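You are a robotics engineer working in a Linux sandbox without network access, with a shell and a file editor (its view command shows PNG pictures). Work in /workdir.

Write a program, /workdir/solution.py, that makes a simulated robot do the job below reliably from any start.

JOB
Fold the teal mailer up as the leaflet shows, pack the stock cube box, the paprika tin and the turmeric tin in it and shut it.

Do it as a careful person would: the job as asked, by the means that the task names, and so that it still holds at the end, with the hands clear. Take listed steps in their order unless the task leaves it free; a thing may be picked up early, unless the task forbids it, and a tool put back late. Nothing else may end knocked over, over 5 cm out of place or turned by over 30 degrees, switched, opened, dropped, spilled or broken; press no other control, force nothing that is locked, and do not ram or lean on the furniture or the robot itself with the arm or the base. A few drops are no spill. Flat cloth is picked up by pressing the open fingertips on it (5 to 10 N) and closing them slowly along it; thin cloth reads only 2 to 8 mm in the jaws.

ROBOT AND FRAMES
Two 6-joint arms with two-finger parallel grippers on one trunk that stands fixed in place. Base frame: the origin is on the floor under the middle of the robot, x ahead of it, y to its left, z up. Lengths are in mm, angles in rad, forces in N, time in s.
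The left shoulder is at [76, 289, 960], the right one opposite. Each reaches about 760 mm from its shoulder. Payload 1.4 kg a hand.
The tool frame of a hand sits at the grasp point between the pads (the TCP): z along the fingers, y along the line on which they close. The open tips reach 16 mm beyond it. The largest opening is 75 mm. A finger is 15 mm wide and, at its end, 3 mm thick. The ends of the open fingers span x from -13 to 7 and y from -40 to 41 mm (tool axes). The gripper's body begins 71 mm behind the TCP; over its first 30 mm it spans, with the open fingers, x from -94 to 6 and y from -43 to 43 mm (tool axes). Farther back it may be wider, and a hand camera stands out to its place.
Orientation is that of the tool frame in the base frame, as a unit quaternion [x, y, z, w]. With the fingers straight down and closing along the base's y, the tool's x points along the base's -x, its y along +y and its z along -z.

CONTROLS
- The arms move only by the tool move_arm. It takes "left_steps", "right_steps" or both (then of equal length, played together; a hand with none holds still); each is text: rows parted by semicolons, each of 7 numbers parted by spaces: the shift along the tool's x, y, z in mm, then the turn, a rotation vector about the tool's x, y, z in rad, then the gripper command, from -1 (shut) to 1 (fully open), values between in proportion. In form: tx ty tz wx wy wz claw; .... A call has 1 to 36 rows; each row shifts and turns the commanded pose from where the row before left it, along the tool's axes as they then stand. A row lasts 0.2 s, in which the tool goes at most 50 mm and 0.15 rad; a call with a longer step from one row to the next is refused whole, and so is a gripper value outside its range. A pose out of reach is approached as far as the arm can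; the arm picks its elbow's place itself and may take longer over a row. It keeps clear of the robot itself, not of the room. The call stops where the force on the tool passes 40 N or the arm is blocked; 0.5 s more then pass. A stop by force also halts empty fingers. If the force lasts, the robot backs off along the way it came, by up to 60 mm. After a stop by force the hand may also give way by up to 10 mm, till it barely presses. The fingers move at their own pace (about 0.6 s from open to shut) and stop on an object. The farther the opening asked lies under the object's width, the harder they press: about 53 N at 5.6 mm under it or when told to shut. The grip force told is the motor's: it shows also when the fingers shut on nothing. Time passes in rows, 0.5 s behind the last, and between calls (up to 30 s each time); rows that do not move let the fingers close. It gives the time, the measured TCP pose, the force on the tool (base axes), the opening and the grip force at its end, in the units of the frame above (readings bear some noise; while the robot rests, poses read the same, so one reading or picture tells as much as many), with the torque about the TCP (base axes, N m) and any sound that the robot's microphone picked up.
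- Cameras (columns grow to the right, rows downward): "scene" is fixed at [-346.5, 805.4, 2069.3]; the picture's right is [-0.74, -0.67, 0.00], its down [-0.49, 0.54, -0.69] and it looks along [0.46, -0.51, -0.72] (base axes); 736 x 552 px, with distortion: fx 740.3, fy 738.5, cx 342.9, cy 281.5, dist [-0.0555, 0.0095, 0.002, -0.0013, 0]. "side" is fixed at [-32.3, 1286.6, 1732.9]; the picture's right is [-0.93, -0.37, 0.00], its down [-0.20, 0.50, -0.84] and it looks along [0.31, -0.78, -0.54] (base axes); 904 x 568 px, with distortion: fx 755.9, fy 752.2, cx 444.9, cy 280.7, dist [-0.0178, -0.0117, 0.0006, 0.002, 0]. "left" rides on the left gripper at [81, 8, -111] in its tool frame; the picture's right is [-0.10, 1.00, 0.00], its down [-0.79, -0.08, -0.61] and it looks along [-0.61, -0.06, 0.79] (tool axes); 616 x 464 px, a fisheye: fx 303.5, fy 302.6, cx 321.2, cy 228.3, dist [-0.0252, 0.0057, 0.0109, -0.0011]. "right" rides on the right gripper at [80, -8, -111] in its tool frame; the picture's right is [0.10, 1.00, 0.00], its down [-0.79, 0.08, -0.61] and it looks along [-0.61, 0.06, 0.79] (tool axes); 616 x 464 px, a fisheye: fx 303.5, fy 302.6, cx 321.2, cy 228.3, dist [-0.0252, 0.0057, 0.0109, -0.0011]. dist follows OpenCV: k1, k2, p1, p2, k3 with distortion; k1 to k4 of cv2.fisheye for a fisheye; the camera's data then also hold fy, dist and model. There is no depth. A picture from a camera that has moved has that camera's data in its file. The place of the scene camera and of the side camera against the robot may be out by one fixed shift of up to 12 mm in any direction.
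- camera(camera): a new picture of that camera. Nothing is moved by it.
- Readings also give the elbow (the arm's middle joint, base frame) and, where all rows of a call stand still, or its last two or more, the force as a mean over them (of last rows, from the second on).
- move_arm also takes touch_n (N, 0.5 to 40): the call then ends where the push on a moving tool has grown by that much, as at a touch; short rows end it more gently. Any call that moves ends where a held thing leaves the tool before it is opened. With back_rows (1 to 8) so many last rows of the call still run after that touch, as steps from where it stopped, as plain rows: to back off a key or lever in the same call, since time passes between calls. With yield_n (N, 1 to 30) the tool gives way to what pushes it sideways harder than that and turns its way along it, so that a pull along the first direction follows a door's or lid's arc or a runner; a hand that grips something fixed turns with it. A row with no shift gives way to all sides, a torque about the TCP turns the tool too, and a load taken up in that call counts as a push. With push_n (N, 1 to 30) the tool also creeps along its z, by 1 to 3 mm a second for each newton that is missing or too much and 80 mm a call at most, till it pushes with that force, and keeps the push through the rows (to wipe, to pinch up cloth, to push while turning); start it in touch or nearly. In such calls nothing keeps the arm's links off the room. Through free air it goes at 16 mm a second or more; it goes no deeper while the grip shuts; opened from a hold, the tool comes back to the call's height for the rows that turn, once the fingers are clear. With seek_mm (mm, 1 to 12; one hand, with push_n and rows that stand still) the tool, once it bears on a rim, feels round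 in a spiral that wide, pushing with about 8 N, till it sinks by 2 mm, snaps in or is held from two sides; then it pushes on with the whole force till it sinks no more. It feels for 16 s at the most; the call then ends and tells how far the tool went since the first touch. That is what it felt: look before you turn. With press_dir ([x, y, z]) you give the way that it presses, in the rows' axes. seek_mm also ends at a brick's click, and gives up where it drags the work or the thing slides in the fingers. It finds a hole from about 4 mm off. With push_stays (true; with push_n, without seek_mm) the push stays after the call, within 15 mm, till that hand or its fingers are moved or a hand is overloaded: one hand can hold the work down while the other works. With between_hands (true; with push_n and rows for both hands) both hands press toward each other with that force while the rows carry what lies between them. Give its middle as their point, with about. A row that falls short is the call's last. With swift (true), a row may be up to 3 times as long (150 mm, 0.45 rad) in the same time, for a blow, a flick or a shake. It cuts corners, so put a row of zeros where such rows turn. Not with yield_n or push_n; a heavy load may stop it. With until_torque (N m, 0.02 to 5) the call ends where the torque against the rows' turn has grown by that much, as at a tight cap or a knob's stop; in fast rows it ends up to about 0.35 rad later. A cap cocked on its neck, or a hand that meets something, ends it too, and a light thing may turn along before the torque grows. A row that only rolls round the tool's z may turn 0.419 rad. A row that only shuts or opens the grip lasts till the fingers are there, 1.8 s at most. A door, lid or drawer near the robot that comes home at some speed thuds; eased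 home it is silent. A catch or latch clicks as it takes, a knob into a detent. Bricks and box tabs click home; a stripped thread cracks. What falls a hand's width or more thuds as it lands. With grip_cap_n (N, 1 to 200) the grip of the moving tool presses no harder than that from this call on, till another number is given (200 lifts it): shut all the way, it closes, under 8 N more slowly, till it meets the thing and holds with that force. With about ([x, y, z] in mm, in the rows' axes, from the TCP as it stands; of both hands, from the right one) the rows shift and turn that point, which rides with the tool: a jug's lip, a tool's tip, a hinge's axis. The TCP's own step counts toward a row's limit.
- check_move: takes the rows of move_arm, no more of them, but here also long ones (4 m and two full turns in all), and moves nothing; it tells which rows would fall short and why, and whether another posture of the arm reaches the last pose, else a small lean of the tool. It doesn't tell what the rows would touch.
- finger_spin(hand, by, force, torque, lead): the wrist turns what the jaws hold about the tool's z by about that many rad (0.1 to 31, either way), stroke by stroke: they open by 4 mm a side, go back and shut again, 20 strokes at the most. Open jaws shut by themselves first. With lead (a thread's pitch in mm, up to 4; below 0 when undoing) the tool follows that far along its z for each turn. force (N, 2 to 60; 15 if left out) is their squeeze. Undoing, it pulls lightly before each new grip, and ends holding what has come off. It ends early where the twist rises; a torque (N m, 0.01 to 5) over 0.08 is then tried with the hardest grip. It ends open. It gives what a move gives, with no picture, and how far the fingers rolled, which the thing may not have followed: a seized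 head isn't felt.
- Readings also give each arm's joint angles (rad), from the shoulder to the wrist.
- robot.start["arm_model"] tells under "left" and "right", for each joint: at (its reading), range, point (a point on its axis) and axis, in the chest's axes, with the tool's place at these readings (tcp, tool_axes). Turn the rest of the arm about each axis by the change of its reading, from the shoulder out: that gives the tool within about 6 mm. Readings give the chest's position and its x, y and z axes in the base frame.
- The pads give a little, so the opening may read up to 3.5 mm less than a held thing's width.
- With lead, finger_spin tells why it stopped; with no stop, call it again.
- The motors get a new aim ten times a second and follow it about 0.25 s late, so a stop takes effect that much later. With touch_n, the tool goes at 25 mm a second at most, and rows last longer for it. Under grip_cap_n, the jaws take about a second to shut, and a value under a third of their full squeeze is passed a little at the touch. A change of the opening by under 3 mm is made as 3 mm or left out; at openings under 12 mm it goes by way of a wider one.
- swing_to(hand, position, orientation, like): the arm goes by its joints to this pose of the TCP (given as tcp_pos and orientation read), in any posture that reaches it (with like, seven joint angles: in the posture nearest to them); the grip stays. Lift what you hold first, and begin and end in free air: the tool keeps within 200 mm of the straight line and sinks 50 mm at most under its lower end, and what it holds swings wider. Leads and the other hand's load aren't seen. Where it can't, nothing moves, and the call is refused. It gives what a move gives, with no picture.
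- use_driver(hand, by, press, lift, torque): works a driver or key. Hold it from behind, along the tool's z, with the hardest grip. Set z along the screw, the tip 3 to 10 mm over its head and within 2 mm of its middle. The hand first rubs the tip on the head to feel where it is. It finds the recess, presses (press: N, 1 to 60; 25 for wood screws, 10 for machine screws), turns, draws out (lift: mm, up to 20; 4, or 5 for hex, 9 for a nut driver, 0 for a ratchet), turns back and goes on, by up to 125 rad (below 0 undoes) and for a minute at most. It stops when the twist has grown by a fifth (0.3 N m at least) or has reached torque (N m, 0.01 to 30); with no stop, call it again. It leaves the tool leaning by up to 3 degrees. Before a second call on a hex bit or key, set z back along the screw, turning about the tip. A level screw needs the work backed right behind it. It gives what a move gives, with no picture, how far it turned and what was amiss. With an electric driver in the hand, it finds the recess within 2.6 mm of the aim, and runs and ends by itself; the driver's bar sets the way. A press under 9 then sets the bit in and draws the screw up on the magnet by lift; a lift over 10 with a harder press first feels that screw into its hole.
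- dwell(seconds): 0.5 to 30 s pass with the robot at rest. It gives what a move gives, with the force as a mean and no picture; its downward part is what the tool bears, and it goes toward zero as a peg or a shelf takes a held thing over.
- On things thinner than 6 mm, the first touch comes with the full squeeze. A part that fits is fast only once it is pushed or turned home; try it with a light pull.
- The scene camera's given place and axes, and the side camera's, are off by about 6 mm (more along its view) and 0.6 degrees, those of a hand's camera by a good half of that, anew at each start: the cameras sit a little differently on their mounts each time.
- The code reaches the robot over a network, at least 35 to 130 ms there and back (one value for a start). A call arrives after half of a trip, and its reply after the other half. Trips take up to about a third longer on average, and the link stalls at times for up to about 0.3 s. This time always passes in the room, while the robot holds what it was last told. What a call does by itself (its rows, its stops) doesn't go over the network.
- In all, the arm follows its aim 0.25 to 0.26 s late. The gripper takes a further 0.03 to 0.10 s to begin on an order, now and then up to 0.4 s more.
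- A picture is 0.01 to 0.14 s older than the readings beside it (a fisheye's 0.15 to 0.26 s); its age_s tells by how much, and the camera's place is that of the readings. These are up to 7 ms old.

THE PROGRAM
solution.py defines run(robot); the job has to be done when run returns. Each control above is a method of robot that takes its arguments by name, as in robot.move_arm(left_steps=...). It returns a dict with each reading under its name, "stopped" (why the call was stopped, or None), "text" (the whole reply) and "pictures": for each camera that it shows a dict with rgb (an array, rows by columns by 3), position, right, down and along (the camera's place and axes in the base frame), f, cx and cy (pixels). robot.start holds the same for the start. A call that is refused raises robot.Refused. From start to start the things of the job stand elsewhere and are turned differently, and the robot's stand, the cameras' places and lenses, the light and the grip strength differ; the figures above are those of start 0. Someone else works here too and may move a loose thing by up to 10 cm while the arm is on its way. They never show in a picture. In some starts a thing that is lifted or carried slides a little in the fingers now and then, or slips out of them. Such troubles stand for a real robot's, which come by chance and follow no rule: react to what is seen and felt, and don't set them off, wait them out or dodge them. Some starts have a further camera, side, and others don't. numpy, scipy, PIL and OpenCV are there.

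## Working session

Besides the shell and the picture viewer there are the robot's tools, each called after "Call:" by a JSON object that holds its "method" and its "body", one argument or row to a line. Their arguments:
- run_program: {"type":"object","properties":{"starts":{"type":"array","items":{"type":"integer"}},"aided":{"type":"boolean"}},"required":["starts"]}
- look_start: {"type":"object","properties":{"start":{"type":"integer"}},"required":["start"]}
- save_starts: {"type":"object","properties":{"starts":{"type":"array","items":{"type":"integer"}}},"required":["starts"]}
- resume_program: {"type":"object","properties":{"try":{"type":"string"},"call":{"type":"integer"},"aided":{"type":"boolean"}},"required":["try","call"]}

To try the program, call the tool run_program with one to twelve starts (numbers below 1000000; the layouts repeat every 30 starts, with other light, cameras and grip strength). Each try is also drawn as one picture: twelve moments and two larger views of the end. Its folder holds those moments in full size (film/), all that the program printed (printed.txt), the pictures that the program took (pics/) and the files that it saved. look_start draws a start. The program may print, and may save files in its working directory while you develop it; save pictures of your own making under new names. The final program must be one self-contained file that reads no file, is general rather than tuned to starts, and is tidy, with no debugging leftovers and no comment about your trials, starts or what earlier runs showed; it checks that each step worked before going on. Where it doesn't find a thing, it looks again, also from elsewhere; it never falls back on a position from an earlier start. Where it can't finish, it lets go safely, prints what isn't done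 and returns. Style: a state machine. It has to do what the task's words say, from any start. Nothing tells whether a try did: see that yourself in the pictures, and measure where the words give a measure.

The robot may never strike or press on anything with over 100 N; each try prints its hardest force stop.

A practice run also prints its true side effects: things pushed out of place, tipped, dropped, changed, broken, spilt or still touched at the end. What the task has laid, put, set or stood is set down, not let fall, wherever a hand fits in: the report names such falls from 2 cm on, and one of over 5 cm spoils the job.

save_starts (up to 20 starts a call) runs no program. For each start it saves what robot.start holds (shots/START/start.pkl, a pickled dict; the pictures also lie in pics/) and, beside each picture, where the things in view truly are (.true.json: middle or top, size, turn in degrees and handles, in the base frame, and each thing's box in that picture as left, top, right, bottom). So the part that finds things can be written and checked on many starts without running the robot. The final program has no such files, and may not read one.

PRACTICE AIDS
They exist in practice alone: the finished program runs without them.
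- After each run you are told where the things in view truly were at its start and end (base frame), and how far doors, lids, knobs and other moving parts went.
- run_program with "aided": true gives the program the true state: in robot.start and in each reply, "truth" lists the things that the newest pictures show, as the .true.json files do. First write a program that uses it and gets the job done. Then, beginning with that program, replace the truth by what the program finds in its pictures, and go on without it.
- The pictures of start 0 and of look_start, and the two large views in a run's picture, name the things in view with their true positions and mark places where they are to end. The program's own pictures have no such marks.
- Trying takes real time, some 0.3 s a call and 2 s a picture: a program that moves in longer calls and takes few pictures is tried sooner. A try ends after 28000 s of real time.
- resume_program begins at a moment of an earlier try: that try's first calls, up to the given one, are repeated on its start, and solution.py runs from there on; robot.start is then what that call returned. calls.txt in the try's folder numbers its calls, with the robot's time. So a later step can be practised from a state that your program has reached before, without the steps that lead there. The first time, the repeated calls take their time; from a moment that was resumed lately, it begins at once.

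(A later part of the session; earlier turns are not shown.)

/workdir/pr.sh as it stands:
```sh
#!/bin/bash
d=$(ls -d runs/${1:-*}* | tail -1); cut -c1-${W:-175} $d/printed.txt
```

```bash
cd /workdir; cut -c1-150 runs/083_start11/log.txt; echo; head -90 runs/083_start0/log.txt | cut -c1-150
```

```text
  calibrated [363.6 85.5 -5.8] 1.08 20 M(364,84,-6)
  SEEN (363.7,84.4,-5.9) 
== lift the left wing [57] t90 real151
  plan 0.0 m14.5 19
  shut w56.5 M(365,86,742,-6)
  lifted w45.1 wL=45
  SEEN (364.7,86.5,-5.6) wL=18
== raise the back wall [73] t116 real197
  plan 0.4 m8.0 53 70 -16 -2 46 15 4 26 94 -45 -11
  enter h0.8 table -2.7 off[0 1 -4] F-3 M(365,86,-6) wL=18
  enter h0.7 table -2.7 off[-2 0 -4] F0
  enter h1.0 table -2.7 off[-2 1 -4] F-2 wL=20
  1.0 lag[2 -3 2] P[0 -2 0] H15 s1 wL=36
  2.0 lag[1 2 1] P[0 -4 0] H14 s2 M(365,85,-9) wL=52
  3.0 lag[1 0 5] P[0 -2 2] H15 s2 B=7 lid=2 wL=46
  4.0 lag[-2 -4 6] P[-1 -2 3] H14 s2 B=19 lid=6 wL=40
  4.9 lag[-3 -5 2] P[-2 -2 4] H16 s2 M(366,85,-9) B=34
  5.9 lag[-7 -8 -2] P[-4 -3 3] H15 s4 M(366,83,-11) B=51 wL=38
  6.8 lag[-7 -6 -3] P[-5 -4 1] H15 s5 M(365,81,-12) B=68 lid=5 wL=35
  7.7 lag[0 0 2] P[-6 -3 -1] H15 s5 B=88 wL=25
  8.7 lag[5 4 6] P[-6 -2 -3] H15 s5 B=108 lid=3
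  9.7 lag[8 6 6] P[-5 -1 -3] H15 s5 B=125 lid=2
  10.7 lag[6 4 3] P[-4 0 -3] H15 s5 B=134
  11.0 lag[4 3 1] P[-3 1 -3] H15 s5
  let go B=135 lid=-3
  TROUBLE right hand out of reach, approached as far as the arm can: row 18 (row 18: the arm would meet the robot's body; short by 22.0 mm and 0.0 rad
  TROUBLE right hand out of reach, approached as far as the arm can: row 3 (row 3: the arm would meet the robot's body; short by 22.0 mm and 0.0 rad) 
  SEEN (290.2,41.9,9.0) B=77 flap=-1 eRF=1 eLB=-1 eRB=-1 wL=25
== raise the back wall [109] t169 real295
  plan 140.3 m-24.0 54 72 -10 -6 47 19 16 53 83 -32 4
  plan there 0.3 m8.3 54 70 -16 -2 45 16 4 27 97 -47 -13 420 60 0
  plan 4.4 m4.0 47 50
  took w2.3 M(287,41,742,9)
  carried M(417,59,748,0,t3) B=74
  SEEN (419.0,59.2,-0.8) B=75 eRF=1 eLB=-1 eRB=-1 wL=25 M(418,59,0) B=75
== raise the back wall [124] t205 real353
  plan 0.3 m8.4 54 70 -15 -1 45 16 4 26 96 -47 -13
  1.0 lag[7 8 -1] P[-3 -2 1] H15 s0 B=82
  2.0 lag[4 2 -2] P[-3 1 1] H14 s1 B=92
  3.0 lag[2 1 1] P[-3 1 -1] H15 s1 B=104
  4.0 lag[3 -2 2] P[-4 1 -1] H15 s1 B=118
  5.0 lag[7 3 1] P[-3 1 -2] H14 s1 B=131
  let go B=134 lid=-2 wL=21
  1.0 lag[4 -1 -1] P[-1 0 -10] H-2 s0 B=139 eLB=-4
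  2.0 lag[0 1 -7] P[0 0 -13] H-2 s0 B=142 eLB=-9
  2.9 lag[-3 2 -12] P[0 0 -16] H-2 s0 B=145 eLB=-16
  3.0 lag[-3 2 -12] P[-1 0 -18] H-2 s0 B=147 eLB=-21
  3.0 lag[-1 2 -10] P[-1 0 -19] H-1 s0 B=148 eLB=-26
  3.0 lag[-1 2 -10] P[-1 1 -20] H-3 s0 B=149 eLB=-29
  3.0 lag[-1 2 -9] P[-1 1 -21] H-1 s0 B=150 eLB=-33
  3.0 lag[1 2 -8] P[-1 1 -21] H-3 s0 B=151 eLB=-37 eRB=-37
  3.0 lag[1 2 -7] P[-1 1 -22] H-1 s0 B=153 eLB=-42 eRB=-42
  held B=156 eLB=-54 eRB=-57
  1.0 lag[6 -4 2] P[0 0 -4] H-1 s0 B=152 eLB=-51 eRB=-51
  1.9 lag[5 -3 1] P[1 0 -3] H-2 s0 M(419,58,-1) B=142 eLB=-30
  2.9 lag[2 -2 -2] P[1 -1 -2] H-1 s0 M(421,57,-1) B=129
  3.0 lag[2 -3 -1] P[1 -1 -2] H-1 s0 B=128
  back
  SEEN (420.4,57.1,-1.1) B=94 eRF=1 eLB=-30 eRB=-31 wL=21 B=94 eRB=-31
== crease the front wall [164] t289 real487

  calibrated [425.7 112.4 -12.6] 1.01 20 M(433,108,-13)
  SEEN (432.8,108.4,-13.4) 
== lift the left wing [57] t90 real142
  plan 0.3 m11.0 28
  shut w57.0 M(434,109,742,-13)
  lifted w44.3 M(433,108,742,-14) wL=45
  SEEN (432.5,109.3,-13.9) wL=18 M(433,109,742,-14)
== raise the back wall [73] t117 real186
  plan 259.8 m-30.8 61 70 -36 -8 41 9 5 35 98 -47 -22
  plan there 0.7 m3.7 54 70 -16 -2 48 14 4 25 96 -47 -13 419 61 0
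  plan 0.1 m11.3 -56 -8 23 -5 67 -55 -8 24 -5 67
  lag [-4.2 -6.2] [-1.2 -7.9] M(432,105,-13)
  lag [-3.2 2.1] [-4.1 -7.5] M(432,94,-11)
  lag [-1.4 4.1] [-4.3 -9 ] M(429,85,-10)
  lag [-1 5.3] [-6.9 -7.5] M(427,74,-8)
  lag [-0.6 5.8] [-6.6 -6.9]
  lag [-0.4 4.9] [-6 -6.2]
  SEEN (426.5,74.0,-7.5) wL=18
== raise the back wall [93] t145 real235
  plan 24.2 m0.5 57 70 -28 -1 46 16 3 27 96 -49 -17
  plan there 0.7 m3.7 54 70 -16 -2 48 14 4 25 96 -47 -13 419 61 0
  plan 0.1 m12.1 -55 -8 23 -5 67 -55 -8 24 -5 67
  lag [-4.3 -3.2] [-0.3 -3.6]
  lag [-7.1 -4.1] [-0.4 -5 ] M(426,73,-7)
  lag [-7.3 -2.2] [-1.6 -3.7] M(426,70,-6)
  lag [-7.2 -1.1] [-2.4 -4.3] M(425,67,-5)
  lag [-4.2 2.2] [-3.2 -2.1] M(424,65,-5)
  lag [-3 2.7] [-3.2 -2 ]
  SEEN (423.7,65.2,-4.6) wL=18
== raise the back wall [113] t172 real277
  plan 4.2 m2.4 56 70 -23 -2 46 15 4 26 96 -47 -12
  enter h-0.3 table -2.0 off[0 1 -4] F0 wL=18
  enter h-0.6 table -2.0 off[-2 -1 -5] F-3
  enter h0.1 table -2.0 off[0 3 -4] F-3 wL=24
  1.0 lag[2 0 3] P[0 -2 0] H16 s0 M(424,65,-6) wL=43
  2.0 lag[0 0 2] P[0 -3 0] H14 s1 M(424,65,-8) B=2 wL=52
  3.0 lag[1 0 6] P[0 -1 2] H15 s1 M(424,65,-9) B=8 lid=2 wL=48
  3.9 lag[0 -1 4] P[-1 -1 3] H14 s1 B=19 lid=6 wL=44
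  4.9 lag[-2 -4 1] P[-2 -2 4] H14 s2 M(425,64,-9) B=35
  5.9 lag[-6 -7 -3] P[-3 -2 3] H15 s4 M(425,63,-10) B=51 lid=7
  6.9 lag[-10 -9 -6] P[-5 -3 1] H13 s4 M(425,62,-11) B=66 wL=41
  7.7 lag[-6 -8 -2] P[-6 -2 -2] H15 s4 M(425,61,-11) B=79 lid=6 wL=33
  8.6 lag[6 0 6] P[-6 -2 -3] H17 s5 B=103 lid=3 wL=25
  9.6 lag[8 10 8] P[-5 -2 -3] H13 s5 B=118
  10.6 lag[7 9 4] P[-4 0 -3] H16 s5 B=128
  11.0 lag[1 -1 7] P[-3 1 -3] H15 s4 B=130
  let go M(396,61,742,-1) B=77
  1.0 lag[16 -12 37] P[-1 0 -10] H-1 s0 M(385,56,3) B=72
  2.0 lag[14 -5 29] P[0 -2 -8] H-1 s0 M(381,52,5) B=71
  3.0 lag[10 -5 22] P[0 -2 -9] H-1 s0 M(380,52,5)
  held M(380,52,6)
  1.0 lag[7 -7 17] P[0 0 -4] H-1 s0 M(378,51,6) B=70
  1.2 lag[3 0 10] P[1 -1 -2] H-1 s0 M(378,50,6)
  1.7 lag[-1 1 5] P[1 -1 -0] H0 s0 B=69
  2.7 lag[-4 3 -3] P[1 0 0] H-2 s0 M(377,50,6) B=68
  3.0 lag[-1 2 -1] P[1 0 -0] H-1 s0
  back M(385,50,742,6) B=70
  SEEN (387.2,49.9,5.1) B=67 lid=1 wL=25 M(387,50,5) B=67
== raise the back wall [160] t262 real425
  plan 3.3 m-1.1 54 70 -12 2 45 16 4 25 97 -48 -9
  1.0 lag[11 8 -0] P[-3 -2 1] H15 s1 B=80
  2.0 lag[7 2 -2] P[-3 1 1] H14 s0 B=89
  3.0 lag[1 2 -1] P[-3 1 -0] H15 s0 B=97
  4.0 lag[5 2 1] P[-3 1 -1] H14 s0 B=112
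  5.0 lag[9 4 -1] P[-3 1 -2] H17 s1 B=125
  let go M(364,45,14) B=78
  1.0 lag[14 -15 30] P[-1 0 -10] H-1 s0 M(356,38,18) B=75
  2.0 lag[12 -9 27] P[0 -2 -9] H-1 s0 M(353,35,19) B=74
  3.0 lag[10 -9 23] P[0 -2 -9] H-1 s0 M(353,34,19)
  held
  1.0 lag[6 -8 15] P[0 0 -4] H-1 s0 M(352,33,20) B=72
  1.2 lag[1 -5 9] P[1 -1 -2] H-2 s0 M(351,32,20)
  1.9 lag[-1 0 4] P[1 -1 -1] H-2 s0 B=71
  2.9 lag[-4 1 -2] P[1 -1 0] H-1 s0 B=70
  3.0 lag[-2 0 2] P[0 -1 -0] H-1 s0
  back M(352,33,742,20) B=69
  SEEN (353.5,33.3,20.0) B=67 wL=25 M(353,33,20) B=67
== raise the back wall [195] t339 real530
  plan 6.4 m-1.5 54 71 -12 -1 46 16 3 20 87 -41 -3
  1.0 lag[13 4 -1] P[-3 -2 1] H14 s0 B=81
  2.0 lag[8 1 -3] P[-2 1 1] H17 s1 B=91
  3.0 lag[2 0 -2] P[-2 0 -0] H15 s1 B=98
  4.0 lag[6 2 1] P[-3 0 -1] H14 s1 B=113
  5.0 lag[7 5 -3] P[-2 1 -2] H16 s1 M(354,33,20) B=122 wL=20
  let go M(333,23,28) B=80 wL=19
  1.0 lag[13 -19 29] P[-1 0 -10] H-1 s0 M(326,15,33) B=76 wL=20
  2.0 lag[7 -14 25] P[0 -2 -9] H-1 s0 M(325,12,34) B=75
  3.0 lag[9 -12 23] P[-1 -3 -10] H-1 s0 M(323,9,35) B=74
  held
  1.0 lag[1 -8 12] P[0 0 -4] H0 s0 M(323,8,36) B=72
```

```bash
cd /workdir; W=130 ./pr.sh 061 | tail -32; W=130 ./pr.sh 065 | tail -22
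```

```text
  1.0 lag[5 6 2] P[0 -2 0] H14 s0 M(366,94,-11) B=84 eRB=-6 
  2.0 lag[5 15 1] P[0 -3 0] H15 s0 
  3.0 lag[2 -6 7] P[-2 1 -1] H15 s0 B=90 
  4.0 lag[2 1 -1] P[-3 0 1] H15 s1 B=101 
  5.0 lag[8 3 2] P[-4 0 -1] H15 s0 B=118 
  6.0 lag[11 3 0] P[-3 1 -2] H14 s0 B=130 
  let go B=136 lid=-3 wL=19 
  1.0 lag[9 4 -1] P[-1 0 -10] H-1 s0 M(366,94,-10) B=141 eLB=-9 
  2.0 lag[4 4 -6] P[0 1 -13] H-2 s0 B=144 eLB=-15 
  3.0 lag[1 5 -12] P[1 1 -16] H-2 s0 B=146 eLB=-20 
  3.0 lag[2 4 -11] P[0 1 -18] H-2 s0 B=148 eLB=-25 
  3.0 lag[3 3 -10] P[1 2 -19] H-1 s0 B=149 eLB=-29 
  3.0 lag[3 3 -10] P[1 2 -20] H-3 s0 B=150 eLB=-33 
  3.0 lag[4 3 -9] P[1 2 -21] H-2 s0 B=151 eLB=-38 eRB=-38 
  3.0 lag[4 3 -8] P[1 2 -21] H-2 s0 B=153 eLB=-43 eRB=-43 
  3.0 lag[5 3 -6] P[1 2 -21] H0 s0 B=155 eLB=-51 eRB=-51 
  held B=156 eLB=-56 eRB=-60 
  1.0 lag[9 4 -0] P[0 0 -4] H-1 s0 B=152 eLB=-51 eRB=-52 
  2.0 lag[6 0 1] P[1 1 -3] H0 s0 M(371,96,-11) B=143 eLB=-31 
  2.9 lag[5 0 -1] P[1 0 -3] H-1 s0 M(371,97,-12) B=132 
  3.0 lag[4 0 -2] P[2 0 -3] H-1 s0 B=130 
  back 
STATE (370.9,97.0,-11.6) F=5 B=94 flap=-1 eLB=-31 eRB=-33 wL=19
CHECKPOINT back call 144
  plan drag 8.8 left heading=-64 left back=-20 left out=32 left u=-11 left v=66 right heading=-72 right back=-16 right out=23 righ
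  lag {'left': array([0.7, -1.6, 0 ]), 'right': array([7.2, -0.9, 0 ])} M(389,93,-11) B=91 eRB=-33 
  lag {'left': array([-0.3, -0.3, 0 ]), 'right': array([2.4, 0 , 0 ])} M(411,89,-9) B=89 
  lag {'left': array([-0.7, -1.9, 0 ]), 'right': array([-0.7, 0.2, 0 ])} M(432,84,-8) B=88 
  lag {'left': array([-0.6, -0.5, 0 ]), 'right': array([-1.6, 0 , 0 ])} 
  lag {'left': array([-0.6, -0.6, 0 ]), 'right': array([-1.1, 0.6, 0 ])} 
STATE (432.2,84.5,-7.6) F=5 B=88 flap=-1 eLB=-31 eRB=-33 wL=19
CHECKPOINT moved call 157
STATE (474.4,78.4,5.6) F=36 B=90 lid=1 flap=1 eLF=1 eLB=-31 eRB=-33 wL=19
CHECKPOINT lift call 190
  plan left 2.8 heading=-77 back=-47 left=17 end back=-29 end left=46 v=-26 hold u=14 apart=37 hold heading=91 hold back=-5 hold l
  1.0 lag[-3 0 0] P[1 0 1] H15 s1 F=37 eRB=-32 
  2.0 lag[-8 -1 -7] P[3 0 3] H16 s1 F=58 
  3.0 lag[-6 -3 -5] P[4 0 2] H16 s1 M(476,79,5) F=71 
  4.0 lag[-2 -3 -1] P[4 0 1] H16 s1 M(477,80,5) F=78 
  5.0 lag[2 -1 1] P[4 -1 0] H14 s1 M(478,80,5) F=89 
  6.0 lag[4 -1 3] P[5 -1 -1] H15 s3 M(480,81,4) F=99 
  7.0 lag[5 -1 3] P[5 -1 -2] H15 s3 M(480,82,4) F=114 
  8.0 lag[3 0 4] P[4 -1 -6] H15 s3 F=133 
  9.0 lag[7 1 1] P[3 -1 -10] H15 s3 F=141 eLF=-12 eRF=-12 
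  9.9 lag[23 14 3] P[3 0 -15] H14 s6 M(487,81,3) F=147 B=89 eLF=-30 eRF=-30 
  10.0 lag[27 13 5] P[6 1 -15] H15 s8 M(489,82,3) F=146 eLF=-28 eRF=-28 
  10.0 lag[24 11 5] P[7 2 -14] H14 s12 M(498,83,1) B=88 eLF=-27 eRF=-27 
  10.0 lag[24 10 5] P[7 3 -14] H16 s12 eLF=-28 eRF=-28 
  10.0 lag[23 11 4] P[7 3 -14] H17 s12 F=147 
  10.0 lag[23 11 4] P[7 3 -14] H13 s12 
  10.0 lag[23 11 5] P[7 3 -15] H15 s12 
  held M(499,83,1) 
STATE (499.6,83.6,0.6) F=87 B=88 flap=1 eLF=-12 eRF=-12 eLB=-31 eRB=-32 oL=1 wL=19
CHECKPOINT front call 218
```

View /workdir/runs/083_start11/film.png

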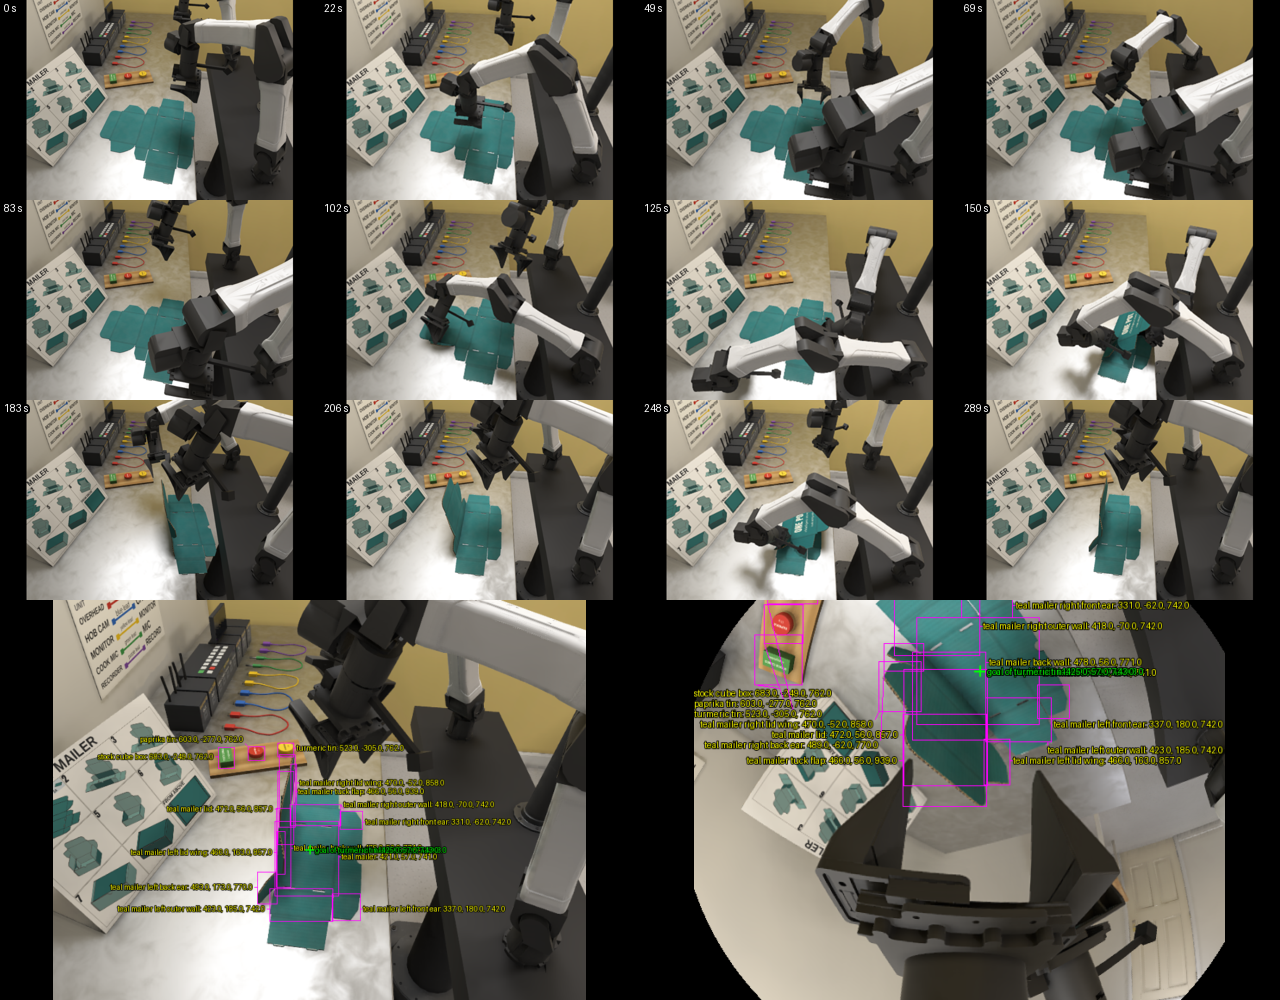

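```bash
cd /workdir; ls; wc -l src/*.py *.py; cat mk.sh; ls runs | tail -8
```

```text
e.py
g1.py
g2.py
g3.py
guard_data.pkl
guard_fit.pkl
lay.py
lib.py
mk.sh
mont.py
off.py
old
parts.py
pics
pr.sh
rect.py
runs
shots
solution.py
src
start0
summ.py
top.py
x_cal.py
x_dev.py
x_f.py
x_pin2.py
x_pin3.py
x_pinch.py
x_util.py
   177 src/a_geom.py
   122 src/b_cam.py
   178 src/c_arm.py
    83 src/d_flat.py
   122 src/e_model.py
   238 src/f_room.py
   334 src/g_hands.py
   366 src/h_folds.py
    58 src/i_goods.py
   122 src/j_pack.py
   155 src/l_look.py
   108 src/m_job.py
    56 src/z_dev.py
     3 e.py
    27 g1.py
    25 g2.py
    32 g3.py
     9 lay.py
  2063 lib.py
    10 mont.py
    70 off.py
    25 parts.py
    11 rect.py
  2163 solution.py
    12 summ.py
    20 top.py
    21 x_cal.py
    41 x_dev.py
    12 x_f.py
    26 x_pin2.py
    23 x_pin3.py
    21 x_pinch.py
     9 x_util.py
  6742 total
#!/bin/bash
# mk.sh exp.py : experiment program = library + aids + experiment
cat src/[a-y]_*.py src/z_dev.py "$@" > solution.py
077_start11
078_start11
079_start11
080_start11
081_start11
082_start11
083_start0
083_start11
```

```bash
cd /workdir; cat src/a_geom.py src/b_cam.py
```

```text
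import re
from collections import Counter
from enum import Enum
from functools import cached_property, lru_cache, partial
from itertools import accumulate, product

import numpy as np
import cv2
from scipy.ndimage import map_coordinates
from scipy.optimize import least_squares
from scipy.spatial import ConvexHull
from scipy.spatial.transform import Rotation


# ---------------------------------------------------------------- geometry

def vec(*values):
    return np.array(values, float)


def unit(v):
    return np.asarray(v, float) / np.linalg.norm(v)


def capped(v, size):
    return v * min(1.0, size / (np.linalg.norm(v) + 1e-9))


def turn(rotvec):
    return cv2.Rodrigues(np.asarray(rotvec, float))[0]


def rotvec(R):
    return Rotation.from_matrix(R).as_rotvec()


def rx(degrees):
    return turn([np.radians(degrees), 0, 0])


def ry(degrees):
    return turn([0, np.radians(degrees), 0])


def rz(degrees):
    return turn([0, 0, np.radians(degrees)])


def pose(R=None, p=(0, 0, 0)):
    T = np.eye(4)
    if R is not None:
        T[:3, :3] = R
    T[:3, 3] = p
    return T


def nudge(x):
    """The pose made of a shift x[:3] and a rotation vector x[3:6]."""
    return pose(turn(x[3:6]), x[:3])


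def inverse(T):
    return pose(T[:3, :3].T, -T[:3, :3].T @ T[:3, 3])


def carry(T, points):
    """Points moved by a pose, or by each of a stack of poses."""
    points = np.asarray(points, float)
    if T.ndim == 2:
        return points @ T[:3, :3].T + T[:3, 3]
    moved = np.atleast_2d(points) @ T[..., :3, :3].swapaxes(-1, -2) + T[..., None, :3, 3]
    return moved[..., 0, :] if points.ndim == 1 else moved


def blend(A, B, t):
    w = rotvec(A[:3, :3].T @ B[:3, :3])
    return pose(A[:3, :3] @ turn(w * t), A[:3, 3] * (1 - t) + B[:3, 3] * t)


def between(A, B, t):
    """The orientation part of the way from one to another."""
    return blend(pose(A), pose(B), float(np.clip(t, 0, 1)))[:3, :3]


def apart(A, B):
    """Distance in mm and angle in rad between two poses."""
    cosine = (np.trace(A[:3, :3].T @ B[:3, :3]) - 1) / 2
    return np.linalg.norm(A[:3, 3] - B[:3, 3]), np.arccos(np.clip(cosine, -1, 1))


def sind(degrees):
    return np.sin(np.radians(degrees))


def cosd(degrees):
    return np.cos(np.radians(degrees))


# ---------------------------------------------------------------- kinematics

SIDE = {'left': 1, 'right': -1}
OTHER = {'left': 'right', 'right': 'left'}
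DOWN = np.diag([-1.0, 1.0, -1.0])
TIP = vec(0, 0, 16)
LIMITS = np.array([[-2.583, 3.019], [-1.536, 2.059], [0.42, 3.054],
                   [-1.536, 1.536], [0.035, 3.107], [-2.059, 2.059]])


class Chain:
    """One arm as built: joint axes with all joints at zero, and both ways of solving it. Poses and joints may come in stacks."""

    def __init__(self, side):
        y = 300.0 * side
        self.side = side
        self.shoulder = vec(60, y, 960)
        self.points = np.array([[60, y, 919], [80, y, 960], [80, y, 1224],
                                [20, y, 1469], [20, y, 1543], [20, y, 1543]])
        self.axes = np.array([[0, 0, -side], [0, 1, 0], [0, 1, 0],
                              [0, 1, 0], [-side, 0, 0], [0, 1, 0]], float)
        self.tool = pose(np.array([[1, 0, 0], [0, 0, -side], [0, side, 0]]),
                         [64, y - 166.3 * side, 1543])
        self.twists = np.zeros((6, 4, 4))
        self.twists[:, :3, :3] = np.cross(np.eye(3), self.axes[:, None])
        self.twists[:, :3, 3] = np.cross(self.points, self.axes)

    def links(self, q):
        """How each link has moved from where it is with all joints at zero."""
        q = np.asarray(q).T[..., None, None]
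        twists = self.twists if q.ndim == 3 else self.twists[:, None]
        return np.array(list(accumulate(np.eye(4) + np.sin(q) * twists + (1 - np.cos(q)) * (twists @ twists), np.matmul)))

    def forward(self, q):
        """The tool's pose, and a point on each joint's axis with its direction."""
        moved = self.links(q)
        R = np.moveaxis(moved, 0, -3)[..., :3, :]
        return (moved[5] @ self.tool, (R[..., :3] @ self.points[..., None])[..., 0] + R[..., 3],
                (R[..., :3] @ self.axes[..., None])[..., 0])

    def solve(self, T):
        """Joint angles for a tool pose; beyond reach the elbow comes out past its limit."""
        (x, y, z, _), upper, lower = T[..., :3, :].T, 264.0, 252.24
        wrist = (T[..., :3, 3] - self.shoulder).T - 44 * x - 166.3 * z
        heading = np.arctan2(wrist[1], wrist[0])
        c, s = np.cos(heading), np.sin(heading)
        lean = np.arccos(np.clip(-self.side * (z[1] * c - z[0] * s), -1, 1))
        pitch = np.arctan2(z[0] * c + z[1] * s, z[2]) % (2 * np.pi)
        r, h = np.hypot(wrist[0], wrist[1]) - 20 - 74 * np.sin(pitch), wrist[2] - 74 * np.cos(pitch)
        cosine = (r * r + h * h - upper ** 2 - lower ** 2) / (2 * upper * lower)
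        bend = np.arccos(np.clip(cosine, -1, 1)) + np.minimum(0, 1 - cosine)
        lift = np.arctan2(r, h) - np.arctan2(lower * np.sin(bend), upper + lower * np.cos(bend))
        elbow = bend + np.arctan2(60, 245)
        level = np.array([c * np.cos(pitch), s * np.cos(pitch), -np.sin(pitch)])
        roll = -self.side * np.arctan2(-(y * level).sum(0), (x * level).sum(0))
        return np.array([-self.side * heading, lift, elbow, pitch - lift - elbow, lean, roll]).T

    def load(self, q):
        """Roughly the torque of the arm's own weight on each joint, in N m."""
        T, points, axes = self.forward(q)
        masses = ((1, (points[1] + points[2]) / 2, 1.2), (2, (points[2] + points[3]) / 2, 0.9),
                  (3, points[4], 0.8), (5, carry(T, (-34, 0, -96)), 0.75))
        torque = np.zeros(6)
        for last, at, kg in masses:
            arm = at - points[:last + 1]
            a = axes[:last + 1]
            torque[:last + 1] += 0.00981 * kg * (a[:, 1] * arm[:, 0] - a[:, 0] * arm[:, 1])
        return torque

    def torques(self, q, push):
        """Joint torques for a force at the fingertips; its fourth entry tells how far off their middle it acts."""
        T, points, axes = self.forward(q)
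        tip = carry(T, TIP) + T[..., :3, 1] * push[..., 3:]
        return (np.cross(axes, tip[..., None, :] - points) * push[..., None, :3]).sum(-1) / 1000


def leeway(q):
    """How far the nearest joint is from its limit, in rad."""
    return np.minimum(q - LIMITS[:, 0], LIMITS[:, 1] - q).min(-1)


# ---------------------------------------------------------------- cameras

MOUNTS = {'left': nudge(vec(80.4, 7.8, -111.1, -0.497, -0.547, 1.601)),
          'right': nudge(vec(80.3, -8.0, -111.0, -0.534, -0.484, 1.415))}
CELL = 4.0
MAP = np.dstack(np.meshgrid(np.arange(80, 900, CELL), np.arange(-640, 680, CELL), indexing='ij'))


class View:
    """A picture with its lens and the pose of its camera."""

    def __init__(self, picture):
        self.rgb = np.asarray(picture['rgb'])
        self.focal = vec(picture['f'], picture.get('fy', picture['f']))
        self.centre = vec(picture['cx'], picture['cy'])
        self.dist = np.r_[picture.get('dist', []), np.zeros(5)][:5]
        self.fisheye = picture.get('model') == 'fisheye'
        u, _, vt = np.linalg.svd(np.array([picture[k] for k in ('right', 'down', 'along')], float).T)
        self.pose = pose(u @ vt, picture['position'])
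        self.size = self.rgb.shape[1::-1]
        red, green, blue = self.rgb.astype(np.float32).transpose(2, 0, 1)
        self.light = (red + green + blue) / 3
        self.teal = (np.minimum(green, 1.15 * blue) - red) / (self.light + 10)
        self.tints = {name: np.clip((excess / (self.light + 10) - low) / (high - low), 0, 1) for name, excess, low, high in (
            ('stock cube box', green - np.maximum(red, blue), 0.04, 0.38), ('paprika tin', red - np.maximum(green, blue), 0.32, 0.95),
            ('turmeric tin', np.minimum(np.minimum(red, green) - blue, 1.5 * (green - 0.6 * blue) - 0.4 * red), 0.38, 0.7))}
        self.hidden = cv2.dilate(np.float32((self.light < 45) & (self.teal < 0.15) & (sum(self.tints.values()) < 0.3)), None)

    def lens(self, X):
        """Pixels of points given in the camera's own axes."""
        d = self.dist
        if self.fisheye:
            r = np.hypot(X[..., 0], X[..., 1]) + 1e-9
            angle = np.minimum(np.arctan2(r, X[..., 2]), 1.9)
            s = angle * angle
            flat = X[..., :2] * (angle * (1 + s * (d[0] + s * (d[1] + s * (d[2] + s * d[3])))) / r)[..., None]
        else:
            depth = np.maximum(X[..., 2], 1.0)
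            a, b = X[..., 0] / depth, X[..., 1] / depth
            s = np.minimum(a * a + b * b, 2.0)
            k = 1 + s * (d[0] + s * (d[1] + s * d[4]))
            flat = np.stack([a * k + 2 * d[2] * a * b + d[3] * (s + 2 * a * a),
                             b * k + 2 * d[3] * a * b + d[2] * (s + 2 * b * b)], -1)
        return flat * self.focal + self.centre

    def project(self, points, camera=None):
        camera = self.pose if camera is None else camera
        return self.lens((np.asarray(points, float) - camera[:3, 3]) @ camera[:3, :3])

    def hide(self, centres, radii):
        """Mark what some balls cover."""
        local = carry(inverse(self.pose), centres)
        for point, (x, y), radius in zip(local, self.lens(local), radii):
            if point[2] > 0:
                size = self.focal[0] * np.arcsin(min(1.0, radius / np.linalg.norm(point)))
                cv2.circle(self.hidden, (round(x), round(y)), round(size), 1.0, -1)

    def overhead(self, image, height):
        """An image of this view laid out on the map of the table, as if everything lay at one height."""
        pixels = self.project(np.dstack([MAP, np.full(MAP.shape[:2], height)])).astype(np.float32)
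        return cv2.remap(image, pixels, None, cv2.INTER_LINEAR)


def sample(image, pixels, outside=0.0):
    return map_coordinates(image, [pixels[..., 1], pixels[..., 0]], order=1, cval=outside)


def across(view, points, along, camera):
    """Pixels of points on edges, and the edges' unit normals in the picture."""
    pixels = view.project(points, camera)
    tangent = view.project(points + along, camera) - pixels
    normal = np.c_[-tangent[:, 1], tangent[:, 0]]
    return pixels, normal / (np.linalg.norm(normal, axis=1, keepdims=True) + 1e-9)


def find_steps(image, pixels, normals, reach):
    """Along each normal the strongest rise of the image: offset, height, and the values either side."""
    offsets = np.arange(-reach - 1.5, reach + 1.6, 0.25)
    line = sample(image, pixels[:, None] + offsets[None, :, None] * normals[:, None])
    rise = line[:, 12:] - line[:, :-12]
    best = rise.argmax(1)
    rows = np.arange(len(best))
    window = line[rows[:, None], best[:, None] + np.arange(13)]
    height = rise[rows, best] * (best > 0) * (best < rise.shape[1] - 1)
    share = np.clip((window - window[:, :1]) / np.maximum(height, 1e-6)[:, None], 0, 1)
    where = offsets[best] + 0.25 * (12.5 - share.sum(1))
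    return where, height, window[:, 0], window[:, -1]


FINGER_EDGES = (((-6.2, 37.5, 14.6), (-32.1, 37.5, -21.4), 14, -1),
                ((3.9, 37.5, 14.6), (-3.8, 37.5, 14.6), 5, -1),
                ((5.6, 41.3, 13.0), (5.6, 44.4, -4.4), 14, 1),
                ((5.6, 38.2, 14.6), (5.6, 39.5, 14.6), 3, 0))


def find_mount(view, nominal):
    """How a hand camera sits on its tool, from the outline of the open fingertips."""
    points, along, outward = [], [], []
    for side in (-1, 1):
        for a, b, count, facing in FINGER_EDGES:
            a, b = vec(*a) * (1, side, 1), vec(*b) * (1, side, 1)
            points += list(a + np.linspace(0.05, 0.95, count)[:, None] * (b - a))
            along += [unit(b - a)] * count
            outward += [facing * side] * count
    points, along, outward = np.array(points), np.array(along), np.array(outward)
    x, green = np.zeros(6), view.rgb[..., 1].astype(np.float32)
    for reach in (14, 7, 3, 2):
        pixels, normals = across(view, points, along, nominal @ nudge(x))
        normals *= np.where(outward != 0, np.sign(normals[:, 0] * outward), -np.sign(normals[:, 1]))[:, None]
        where, height, dark, _ = find_steps(np.log(green + 30), pixels, normals, reach)
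        if reach < 4:
            where = find_steps(green, pixels, normals, reach)[0]
        good = (height > 0.25) & (dark < np.log(140))
        seen = pixels + where[:, None] * normals

        def misfit(x):
            off = ((view.project(points, nominal @ nudge(x)) - seen) * normals).sum(1)
            return np.r_[off * good / 0.4, x[:3] / 3, x[3:] / 0.005]
        x = least_squares(misfit, x, loss='soft_l1').x
    return x if good.mean() > 0.6 else None
```

```bash
cd /workdir; cat src/c_arm.py src/e_model.py
```

```text
# ---------------------------------------------------------------- arms

FRICTION = np.radians([0.22, 0.72, 0.42, 0.30, 0.38, 0.32])
STIFFNESS = vec(80, 80, 80, 40, 15, 15)
FLEX = np.radians([0.04, 0.04, 0.04, 0.3, 0.6, 0.6])
ERROR_SIZE = np.r_[np.radians([1.0, 1.5, 1.5, 3, 3, 5]), [4, 4, 4], np.radians([0.5, 0.5, 0.5]),
                   np.radians([0.01, 0.1, 0.2, 0.4, 0.4, 0.1]), np.radians([0.08] * 6)]


class Trouble(Exception):
    """A step did not work out."""


class Arm:
    """One arm with its calibration. Poses are true poses; joint angles are the motors' readings."""

    def __init__(self, hand, reading):
        self.hand = hand
        self.chain = Chain(SIDE[hand])
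        self.errors = np.zeros(len(ERROR_SIZE))
        self.mount = MOUNTS[hand]
        self.note(reading)
        self.rebase()
        self.claw = float(np.clip(self.width / 37.5 - 1, -1, 1))

    def note(self, reading):
        self.read = pose(Rotation.from_quat(reading[self.hand + '_orientation']).as_matrix(),
                         reading[self.hand + '_tcp_pos'])
        self.q = np.delete(reading[self.hand + '_joint angles'], 2)
        self.width = reading[self.hand + '_gripper_width']
        self.force = vec(*reading[self.hand + '_ft_force'])

    def rebase(self):
        """Take the place where the arm stands for its command."""
        self.sent, self.aim = self.read, self.q.copy()
        self.lead, self.push, self.torque = np.zeros(6), np.zeros(4), np.zeros(6)

    def strain(self):
        """On which side of its play each joint lies, from -1 to 1."""
        return np.clip((self.chain.solve(self.sent) - self.q - self.torque / STIFFNESS) / (0.5 * FRICTION), -1, 1)

    def stand(self, errors):
        return pose(p=self.chain.shoulder) @ nudge(errors[6:12]) @ pose(p=-self.chain.shoulder)

    def true_pose(self, q, strain, errors=None, load=None):
        e = self.errors if errors is None else errors
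        load = self.chain.load(q) if load is None else load
        return self.stand(e) @ self.chain.forward(q + e[:6] + e[12:18] * load + e[18:] * strain)[0]

    def joints_for(self, T, sag=True):
        e = self.errors
        q = self.chain.solve(inverse(self.stand(e)) @ T) - e[:6]
        return q - e[12:18] * self.chain.load(q) if sag else q

    @property
    def now(self):
        return self.true_pose(self.q - FLEX * self.torque, self.strain())

    @property
    def meant(self):
        return self.true_pose(self.aim, np.zeros(6))

    def order(self, q, push):
        """The pose to command so that the joints come to q while the fingertips push with a force."""
        self.lead = np.clip(self.lead + (q - self.aim) / np.radians(0.12), -1, 1)
        self.aim, self.push = q, push
        self.torque = self.chain.torques(q, push)
        return self.chain.forward(q + (FRICTION - self.errors[18:]) * self.lead + self.torque * (1 / STIFFNESS + FLEX))[0]


class Step:
    """A waypoint: a tool pose, the force that the fingertips exert there, and the opening in mm."""

    def __init__(self, T, push=(0, 0, 0), width=None, offset=0.0, speed=None):
        self.T, self.push, self.width, self.speed = T, vec(*push, offset), width, speed

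    def changed(self, shift=0.0, force=0.0):
        return Step(pose(self.T[:3, :3], self.T[:3, 3] + shift), self.push[:3] + force, self.width, self.push[3], self.speed)

    def towards(self, other, t):
        push = self.push + t * (other.push - self.push)
        return Step(blend(self.T, other.T, t), push[:3], self.width + t * (other.width - self.width), push[3], other.speed)

    def tip(self, T=None):
        return carry(self.T if T is None else T, TIP + (0, self.push[3], 0))


class Body:
    """Both arms, moved along paths of true poses."""

    def __init__(self, robot):
        self.robot = robot
        self.reading = robot.start
        self.arms = {hand: Arm(hand, robot.start) for hand in SIDE}
        self.sounds, self.clicks = [], 0

    def __getitem__(self, hand):
        return self.arms[hand]

    def hear(self, reading):
        self.reading = reading
        for arm in self.arms.values():
            arm.note(reading)
        heard = [line for line in reading['text'].split('\n') if 'heard' in line]
        self.sounds += heard
        self.clicks += ' '.join(heard).count('click')

    def dwell(self, seconds):
        self.hear(self.robot.dwell(seconds=seconds))

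    def play(self, rows, **options):
        """Play rows of (joints, push, claw) for one hand or both. Something slipping from the fingers does not end them."""
        orders = [{hand: (arm.order(*rows[hand][i][:2]), rows[hand][i][2]) if hand in rows else (arm.sent, arm.claw)
                   for hand, arm in self.arms.items()} for i in range(len(next(iter(rows.values()))))]
        slips = 0
        while orders:
            text, left_after = {hand: [] for hand in SIDE}, []
            while len(left_after) < 36 and (not left_after or left_after[-1]):
                rest = left_after[-1] if left_after else orders
                gaps = [apart(self[hand].sent, T) for hand, (T, _) in rest[0].items()]
                parts = int(max(max(mm / 48, rad / 0.145) for mm, rad in gaps)) + 1
                for hand, (T, claw) in rest[0].items():
                    arm, T = self[hand], blend(self[hand].sent, T, 1 / parts)
                    D = inverse(arm.sent) @ T
                    text[hand].append(' '.join(f'{v:.5f}' for v in (*D[:3, 3], *rotvec(D[:3, :3]), claw)))
                    arm.sent, arm.claw = T, claw
                left_after.append(rest[parts == 1:])
            self.hear(self.robot.move_arm(**{hand + '_steps': ';'.join(text[hand]) for hand in SIDE}, **options))
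            short = [line for line in self.reading['text'].split('\n') if 'out of reach' in line]
            stop = short[0] if short else self.reading['stopped']
            slipped = re.search(r'row (\d+).*left the tool', stop or '')
            if slipped and slips < 5:
                slips, orders = slips + 1, ([orders] + left_after)[int(slipped[1]) - 1]
                for arm in self.arms.values():
                    arm.sent = arm.read
            elif stop:
                for arm in self.arms.values():
                    arm.rebase()
                raise Trouble(stop)
            else:
                orders = left_after[-1]

    def move(self, paths, speed=90, spin=0.6, by_joints=False, **options):
        """Take hands through lists of waypoints, in step with each other."""
        paths = {hand: [s if isinstance(s, Step) else Step(s) for s in (p if isinstance(p, list) else [p])]
                 for hand, p in paths.items()}
        rows = {hand: [] for hand in paths}
        last = {hand: (self[hand].meant, self[hand].aim, self[hand].push, self[hand].claw) for hand in paths}
        for i in range(max(map(len, paths.values()))):
            goals = {hand: path[min(i, len(path) - 1)] for hand, path in paths.items()}
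            count = 1
            for hand, goal in goals.items():
                mm, rad = apart(last[hand][0], goal.T)
                newton = np.linalg.norm((goal.push - last[hand][2])[:3])
                pace = goal.speed or speed
                count = max(count, int(np.ceil(max((mm + newton) / pace, rad / spin, newton / 15) / 0.2)) + 3 * by_joints)
            for hand, goal in goals.items():
                T, q, push, claw = last[hand]
                end = self[hand].joints_for(goal.T)
                shut = claw if goal.width is None else float(np.clip(goal.width / 37.5 - 1, -1, 1))
                for t in np.arange(1, count + 1) / count:
                    joints = q + (end - q) * t * t * (3 - 2 * t) if by_joints else self[hand].joints_for(blend(T, goal.T, t))
                    if leeway(joints) < min(0.0, leeway(q)):
                        raise Trouble(f'the {hand} hand cannot reach {np.round(goal.T[:3, 3])}')
                    rows[hand].append((joints, push + (goal.push - push) * t, claw + (shut - claw) * t))
                last[hand] = (goal.T, end, goal.push, shut)
        self.play(rows, **options)

    def look(self, camera):
        view = View(self.robot.camera(camera=camera)['pictures'][camera])
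        view.name = camera
        if camera in SIDE:
            arm = self[camera]
            view.q, view.strain, view.width = arm.q.copy(), arm.strain(), arm.width
            view.pose = arm.now @ arm.mount
        return view


# ---------------------------------------------------------------- the mailer

def mirror(points):
    return [(u, -v) for u, v in points[::-1]]


def cut_panels():
    """Name: parent, hinge and outline of each panel in the flat blank (u to the lid, v to the left)."""
    panels = {}

    def add(name, parent, origin, heading, outline):
        panels[name] = (parent, pose(rz(heading), (*origin, 1.5)), np.array(outline, float))

    for name, parent, u, half in (
            ('floor', None, 0, [(-59, 98.2), (59, 98.2)]),
            ('front', 'floor', -59, [(-107, 3), (-110, 7), (-117, 10), (-117, 95), (-59, 95)]),
            ('back', 'floor', 59, [(59, 95), (117, 95)]),
            ('lid', 'back', 117, [(117, 88), (231.5, 88)]),
            ('flap', 'lid', 231.5, [(231.5, 83), (265, 83), (277, 77), (283, 63)])):
        add(name, parent, (u, 0), 180 * (u < 0), half + mirror(half))
    ear = [(64, 95), (64, 148), (66, 150), (99, 150), (112, 127), (114.5, 95)]
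    for name, parent, v, outline in (
            ('front ear', 'front', 95, [(-u, v) for u, v in ear[::-1]]),
            ('back ear', 'back', 95, ear),
            ('outer', 'floor', 98.2, [(-60, 98.2), (-60, 156.3), (60, 156.3), (60, 98.2)]),
            ('top', 'outer', 156.3, [(-57, 156.3), (-56, 163.2), (56, 163.2), (57, 156.3)]),
            ('inner', 'top', 163.2, [(-56, 163.2), (-53, 219), (53, 219), (56, 163.2)]),
            ('wing', 'lid', 87, [(121, 87), (125, 101), (135, 114), (150, 126), (167, 136), (207, 136), (224, 87)])):
        for hand, s in SIDE.items():
            add(f'{hand} {name}', parent if parent in panels else f'{hand} {parent}', (0, s * v), 90 * s,
                outline if s > 0 else mirror(outline))
    return panels


PANELS = cut_panels()


@lru_cache(4096)
def creased(name, angle):
    """How a panel is moved against its parent when their crease is folded by an angle."""
    hinge = PANELS[name][1]
    return hinge @ pose(ry(-angle)) @ inverse(hinge)


def rim(outline, spacing):
    """Points round an outline, with the direction of the edge at each."""
    points, along = [], []
    for a, b in zip(outline, np.roll(outline, -1, 0)):
        count = int(np.ceil(np.linalg.norm(b - a) / spacing))
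        points += list(a + np.arange(count)[:, None] / count * (b - a))
        along += [unit(b - a)] * count
    return np.array(points), np.array(along)


def cover(outline, height):
    """Points on an outline and spread over its inside."""
    low, high = outline.min(0), outline.max(0)
    grid = [(u, v) for u in np.arange(low[0] + 9, high[0], 13) for v in np.arange(low[1] + 9, high[1], 13)
            if cv2.pointPolygonTest(outline.astype(np.float32), (float(u), float(v)), True) > 4]
    points = np.vstack([rim(outline, 6)[0], np.reshape(grid, (-1, 2))])
    return np.c_[points, np.full(len(points), height)]


COVERS = {name: cover(panel[2], 1.5) for name, panel in PANELS.items()}


class Mailer:
    """Where the mailer is (x, y, yaw in degrees) and how far each panel is folded."""

    def __init__(self, place, angles=None, yielding=(), raised=np.eye(4)):
        self.place, self.yielding, self.raised = vec(*place), yielding, raised
        self.angles = dict(angles or dict.fromkeys(PANELS, 0.0))
        self.frame = frame_of(self.place) @ raised
        self.folds, self.variants, self.berth = {None: self.frame}, {}, None

    def variant(self, place, changes, yielding, raised):
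        key = (tuple(place), tuple(changes.items()), yielding, raised.tobytes())
        if key not in self.variants:
            self.variants[key] = Mailer(place, {**self.angles, **changes}, yielding, raised)
        return self.variants[key]

    def bent(self, changes, yielding=()):
        """The same mailer with other angles; yielding panels are ones that a finger may push aside."""
        return self.variant(self.place, changes, yielding, self.raised)

    def moved(self, place, lift=0.0):
        return self.variant(place, {}, self.yielding, pose(p=(0, 0, lift)))

    def tipped(self, name, angle):
        """The same mailer tipped up about a crease of its floor, with the panel beyond it left on the table."""
        hinge = PANELS[name][1]
        return self.variant(self.place, {name: angle}, ('flap',), hinge @ pose(ry(angle)) @ inverse(hinge))

    def fold(self, name):
        """The pose that takes a panel from the flat blank to where it is in the room."""
        if name not in self.folds:
            self.folds[name] = self.fold(PANELS[name][0]) @ creased(name, self.angles[name])
        return self.folds[name]

    def spot(self, name, u, v, w=0.0):
        """A point of a panel: w is 0 on its outer face and 3 on its inner face."""
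        return carry(self.fold(name), (u, v, w))

    def inward(self, name):
        return self.fold(name)[:3, 2]

    def way(self, u, v, w):
        return self.frame[:3, :3] @ vec(u, v, w)

    def holds(self, point):
        u, v, w = carry(inverse(self.frame), point)
        return abs(u) < 52 and abs(v) < 85 and w < 55

    @cached_property
    def cloud(self):
        return np.vstack([carry(self.fold(name), COVERS[name]) for name in PANELS if name not in self.yielding])

    @cached_property
    def tall(self):
        return self.cloud[::3][self.cloud[::3, 2] > TABLE + 45]
```

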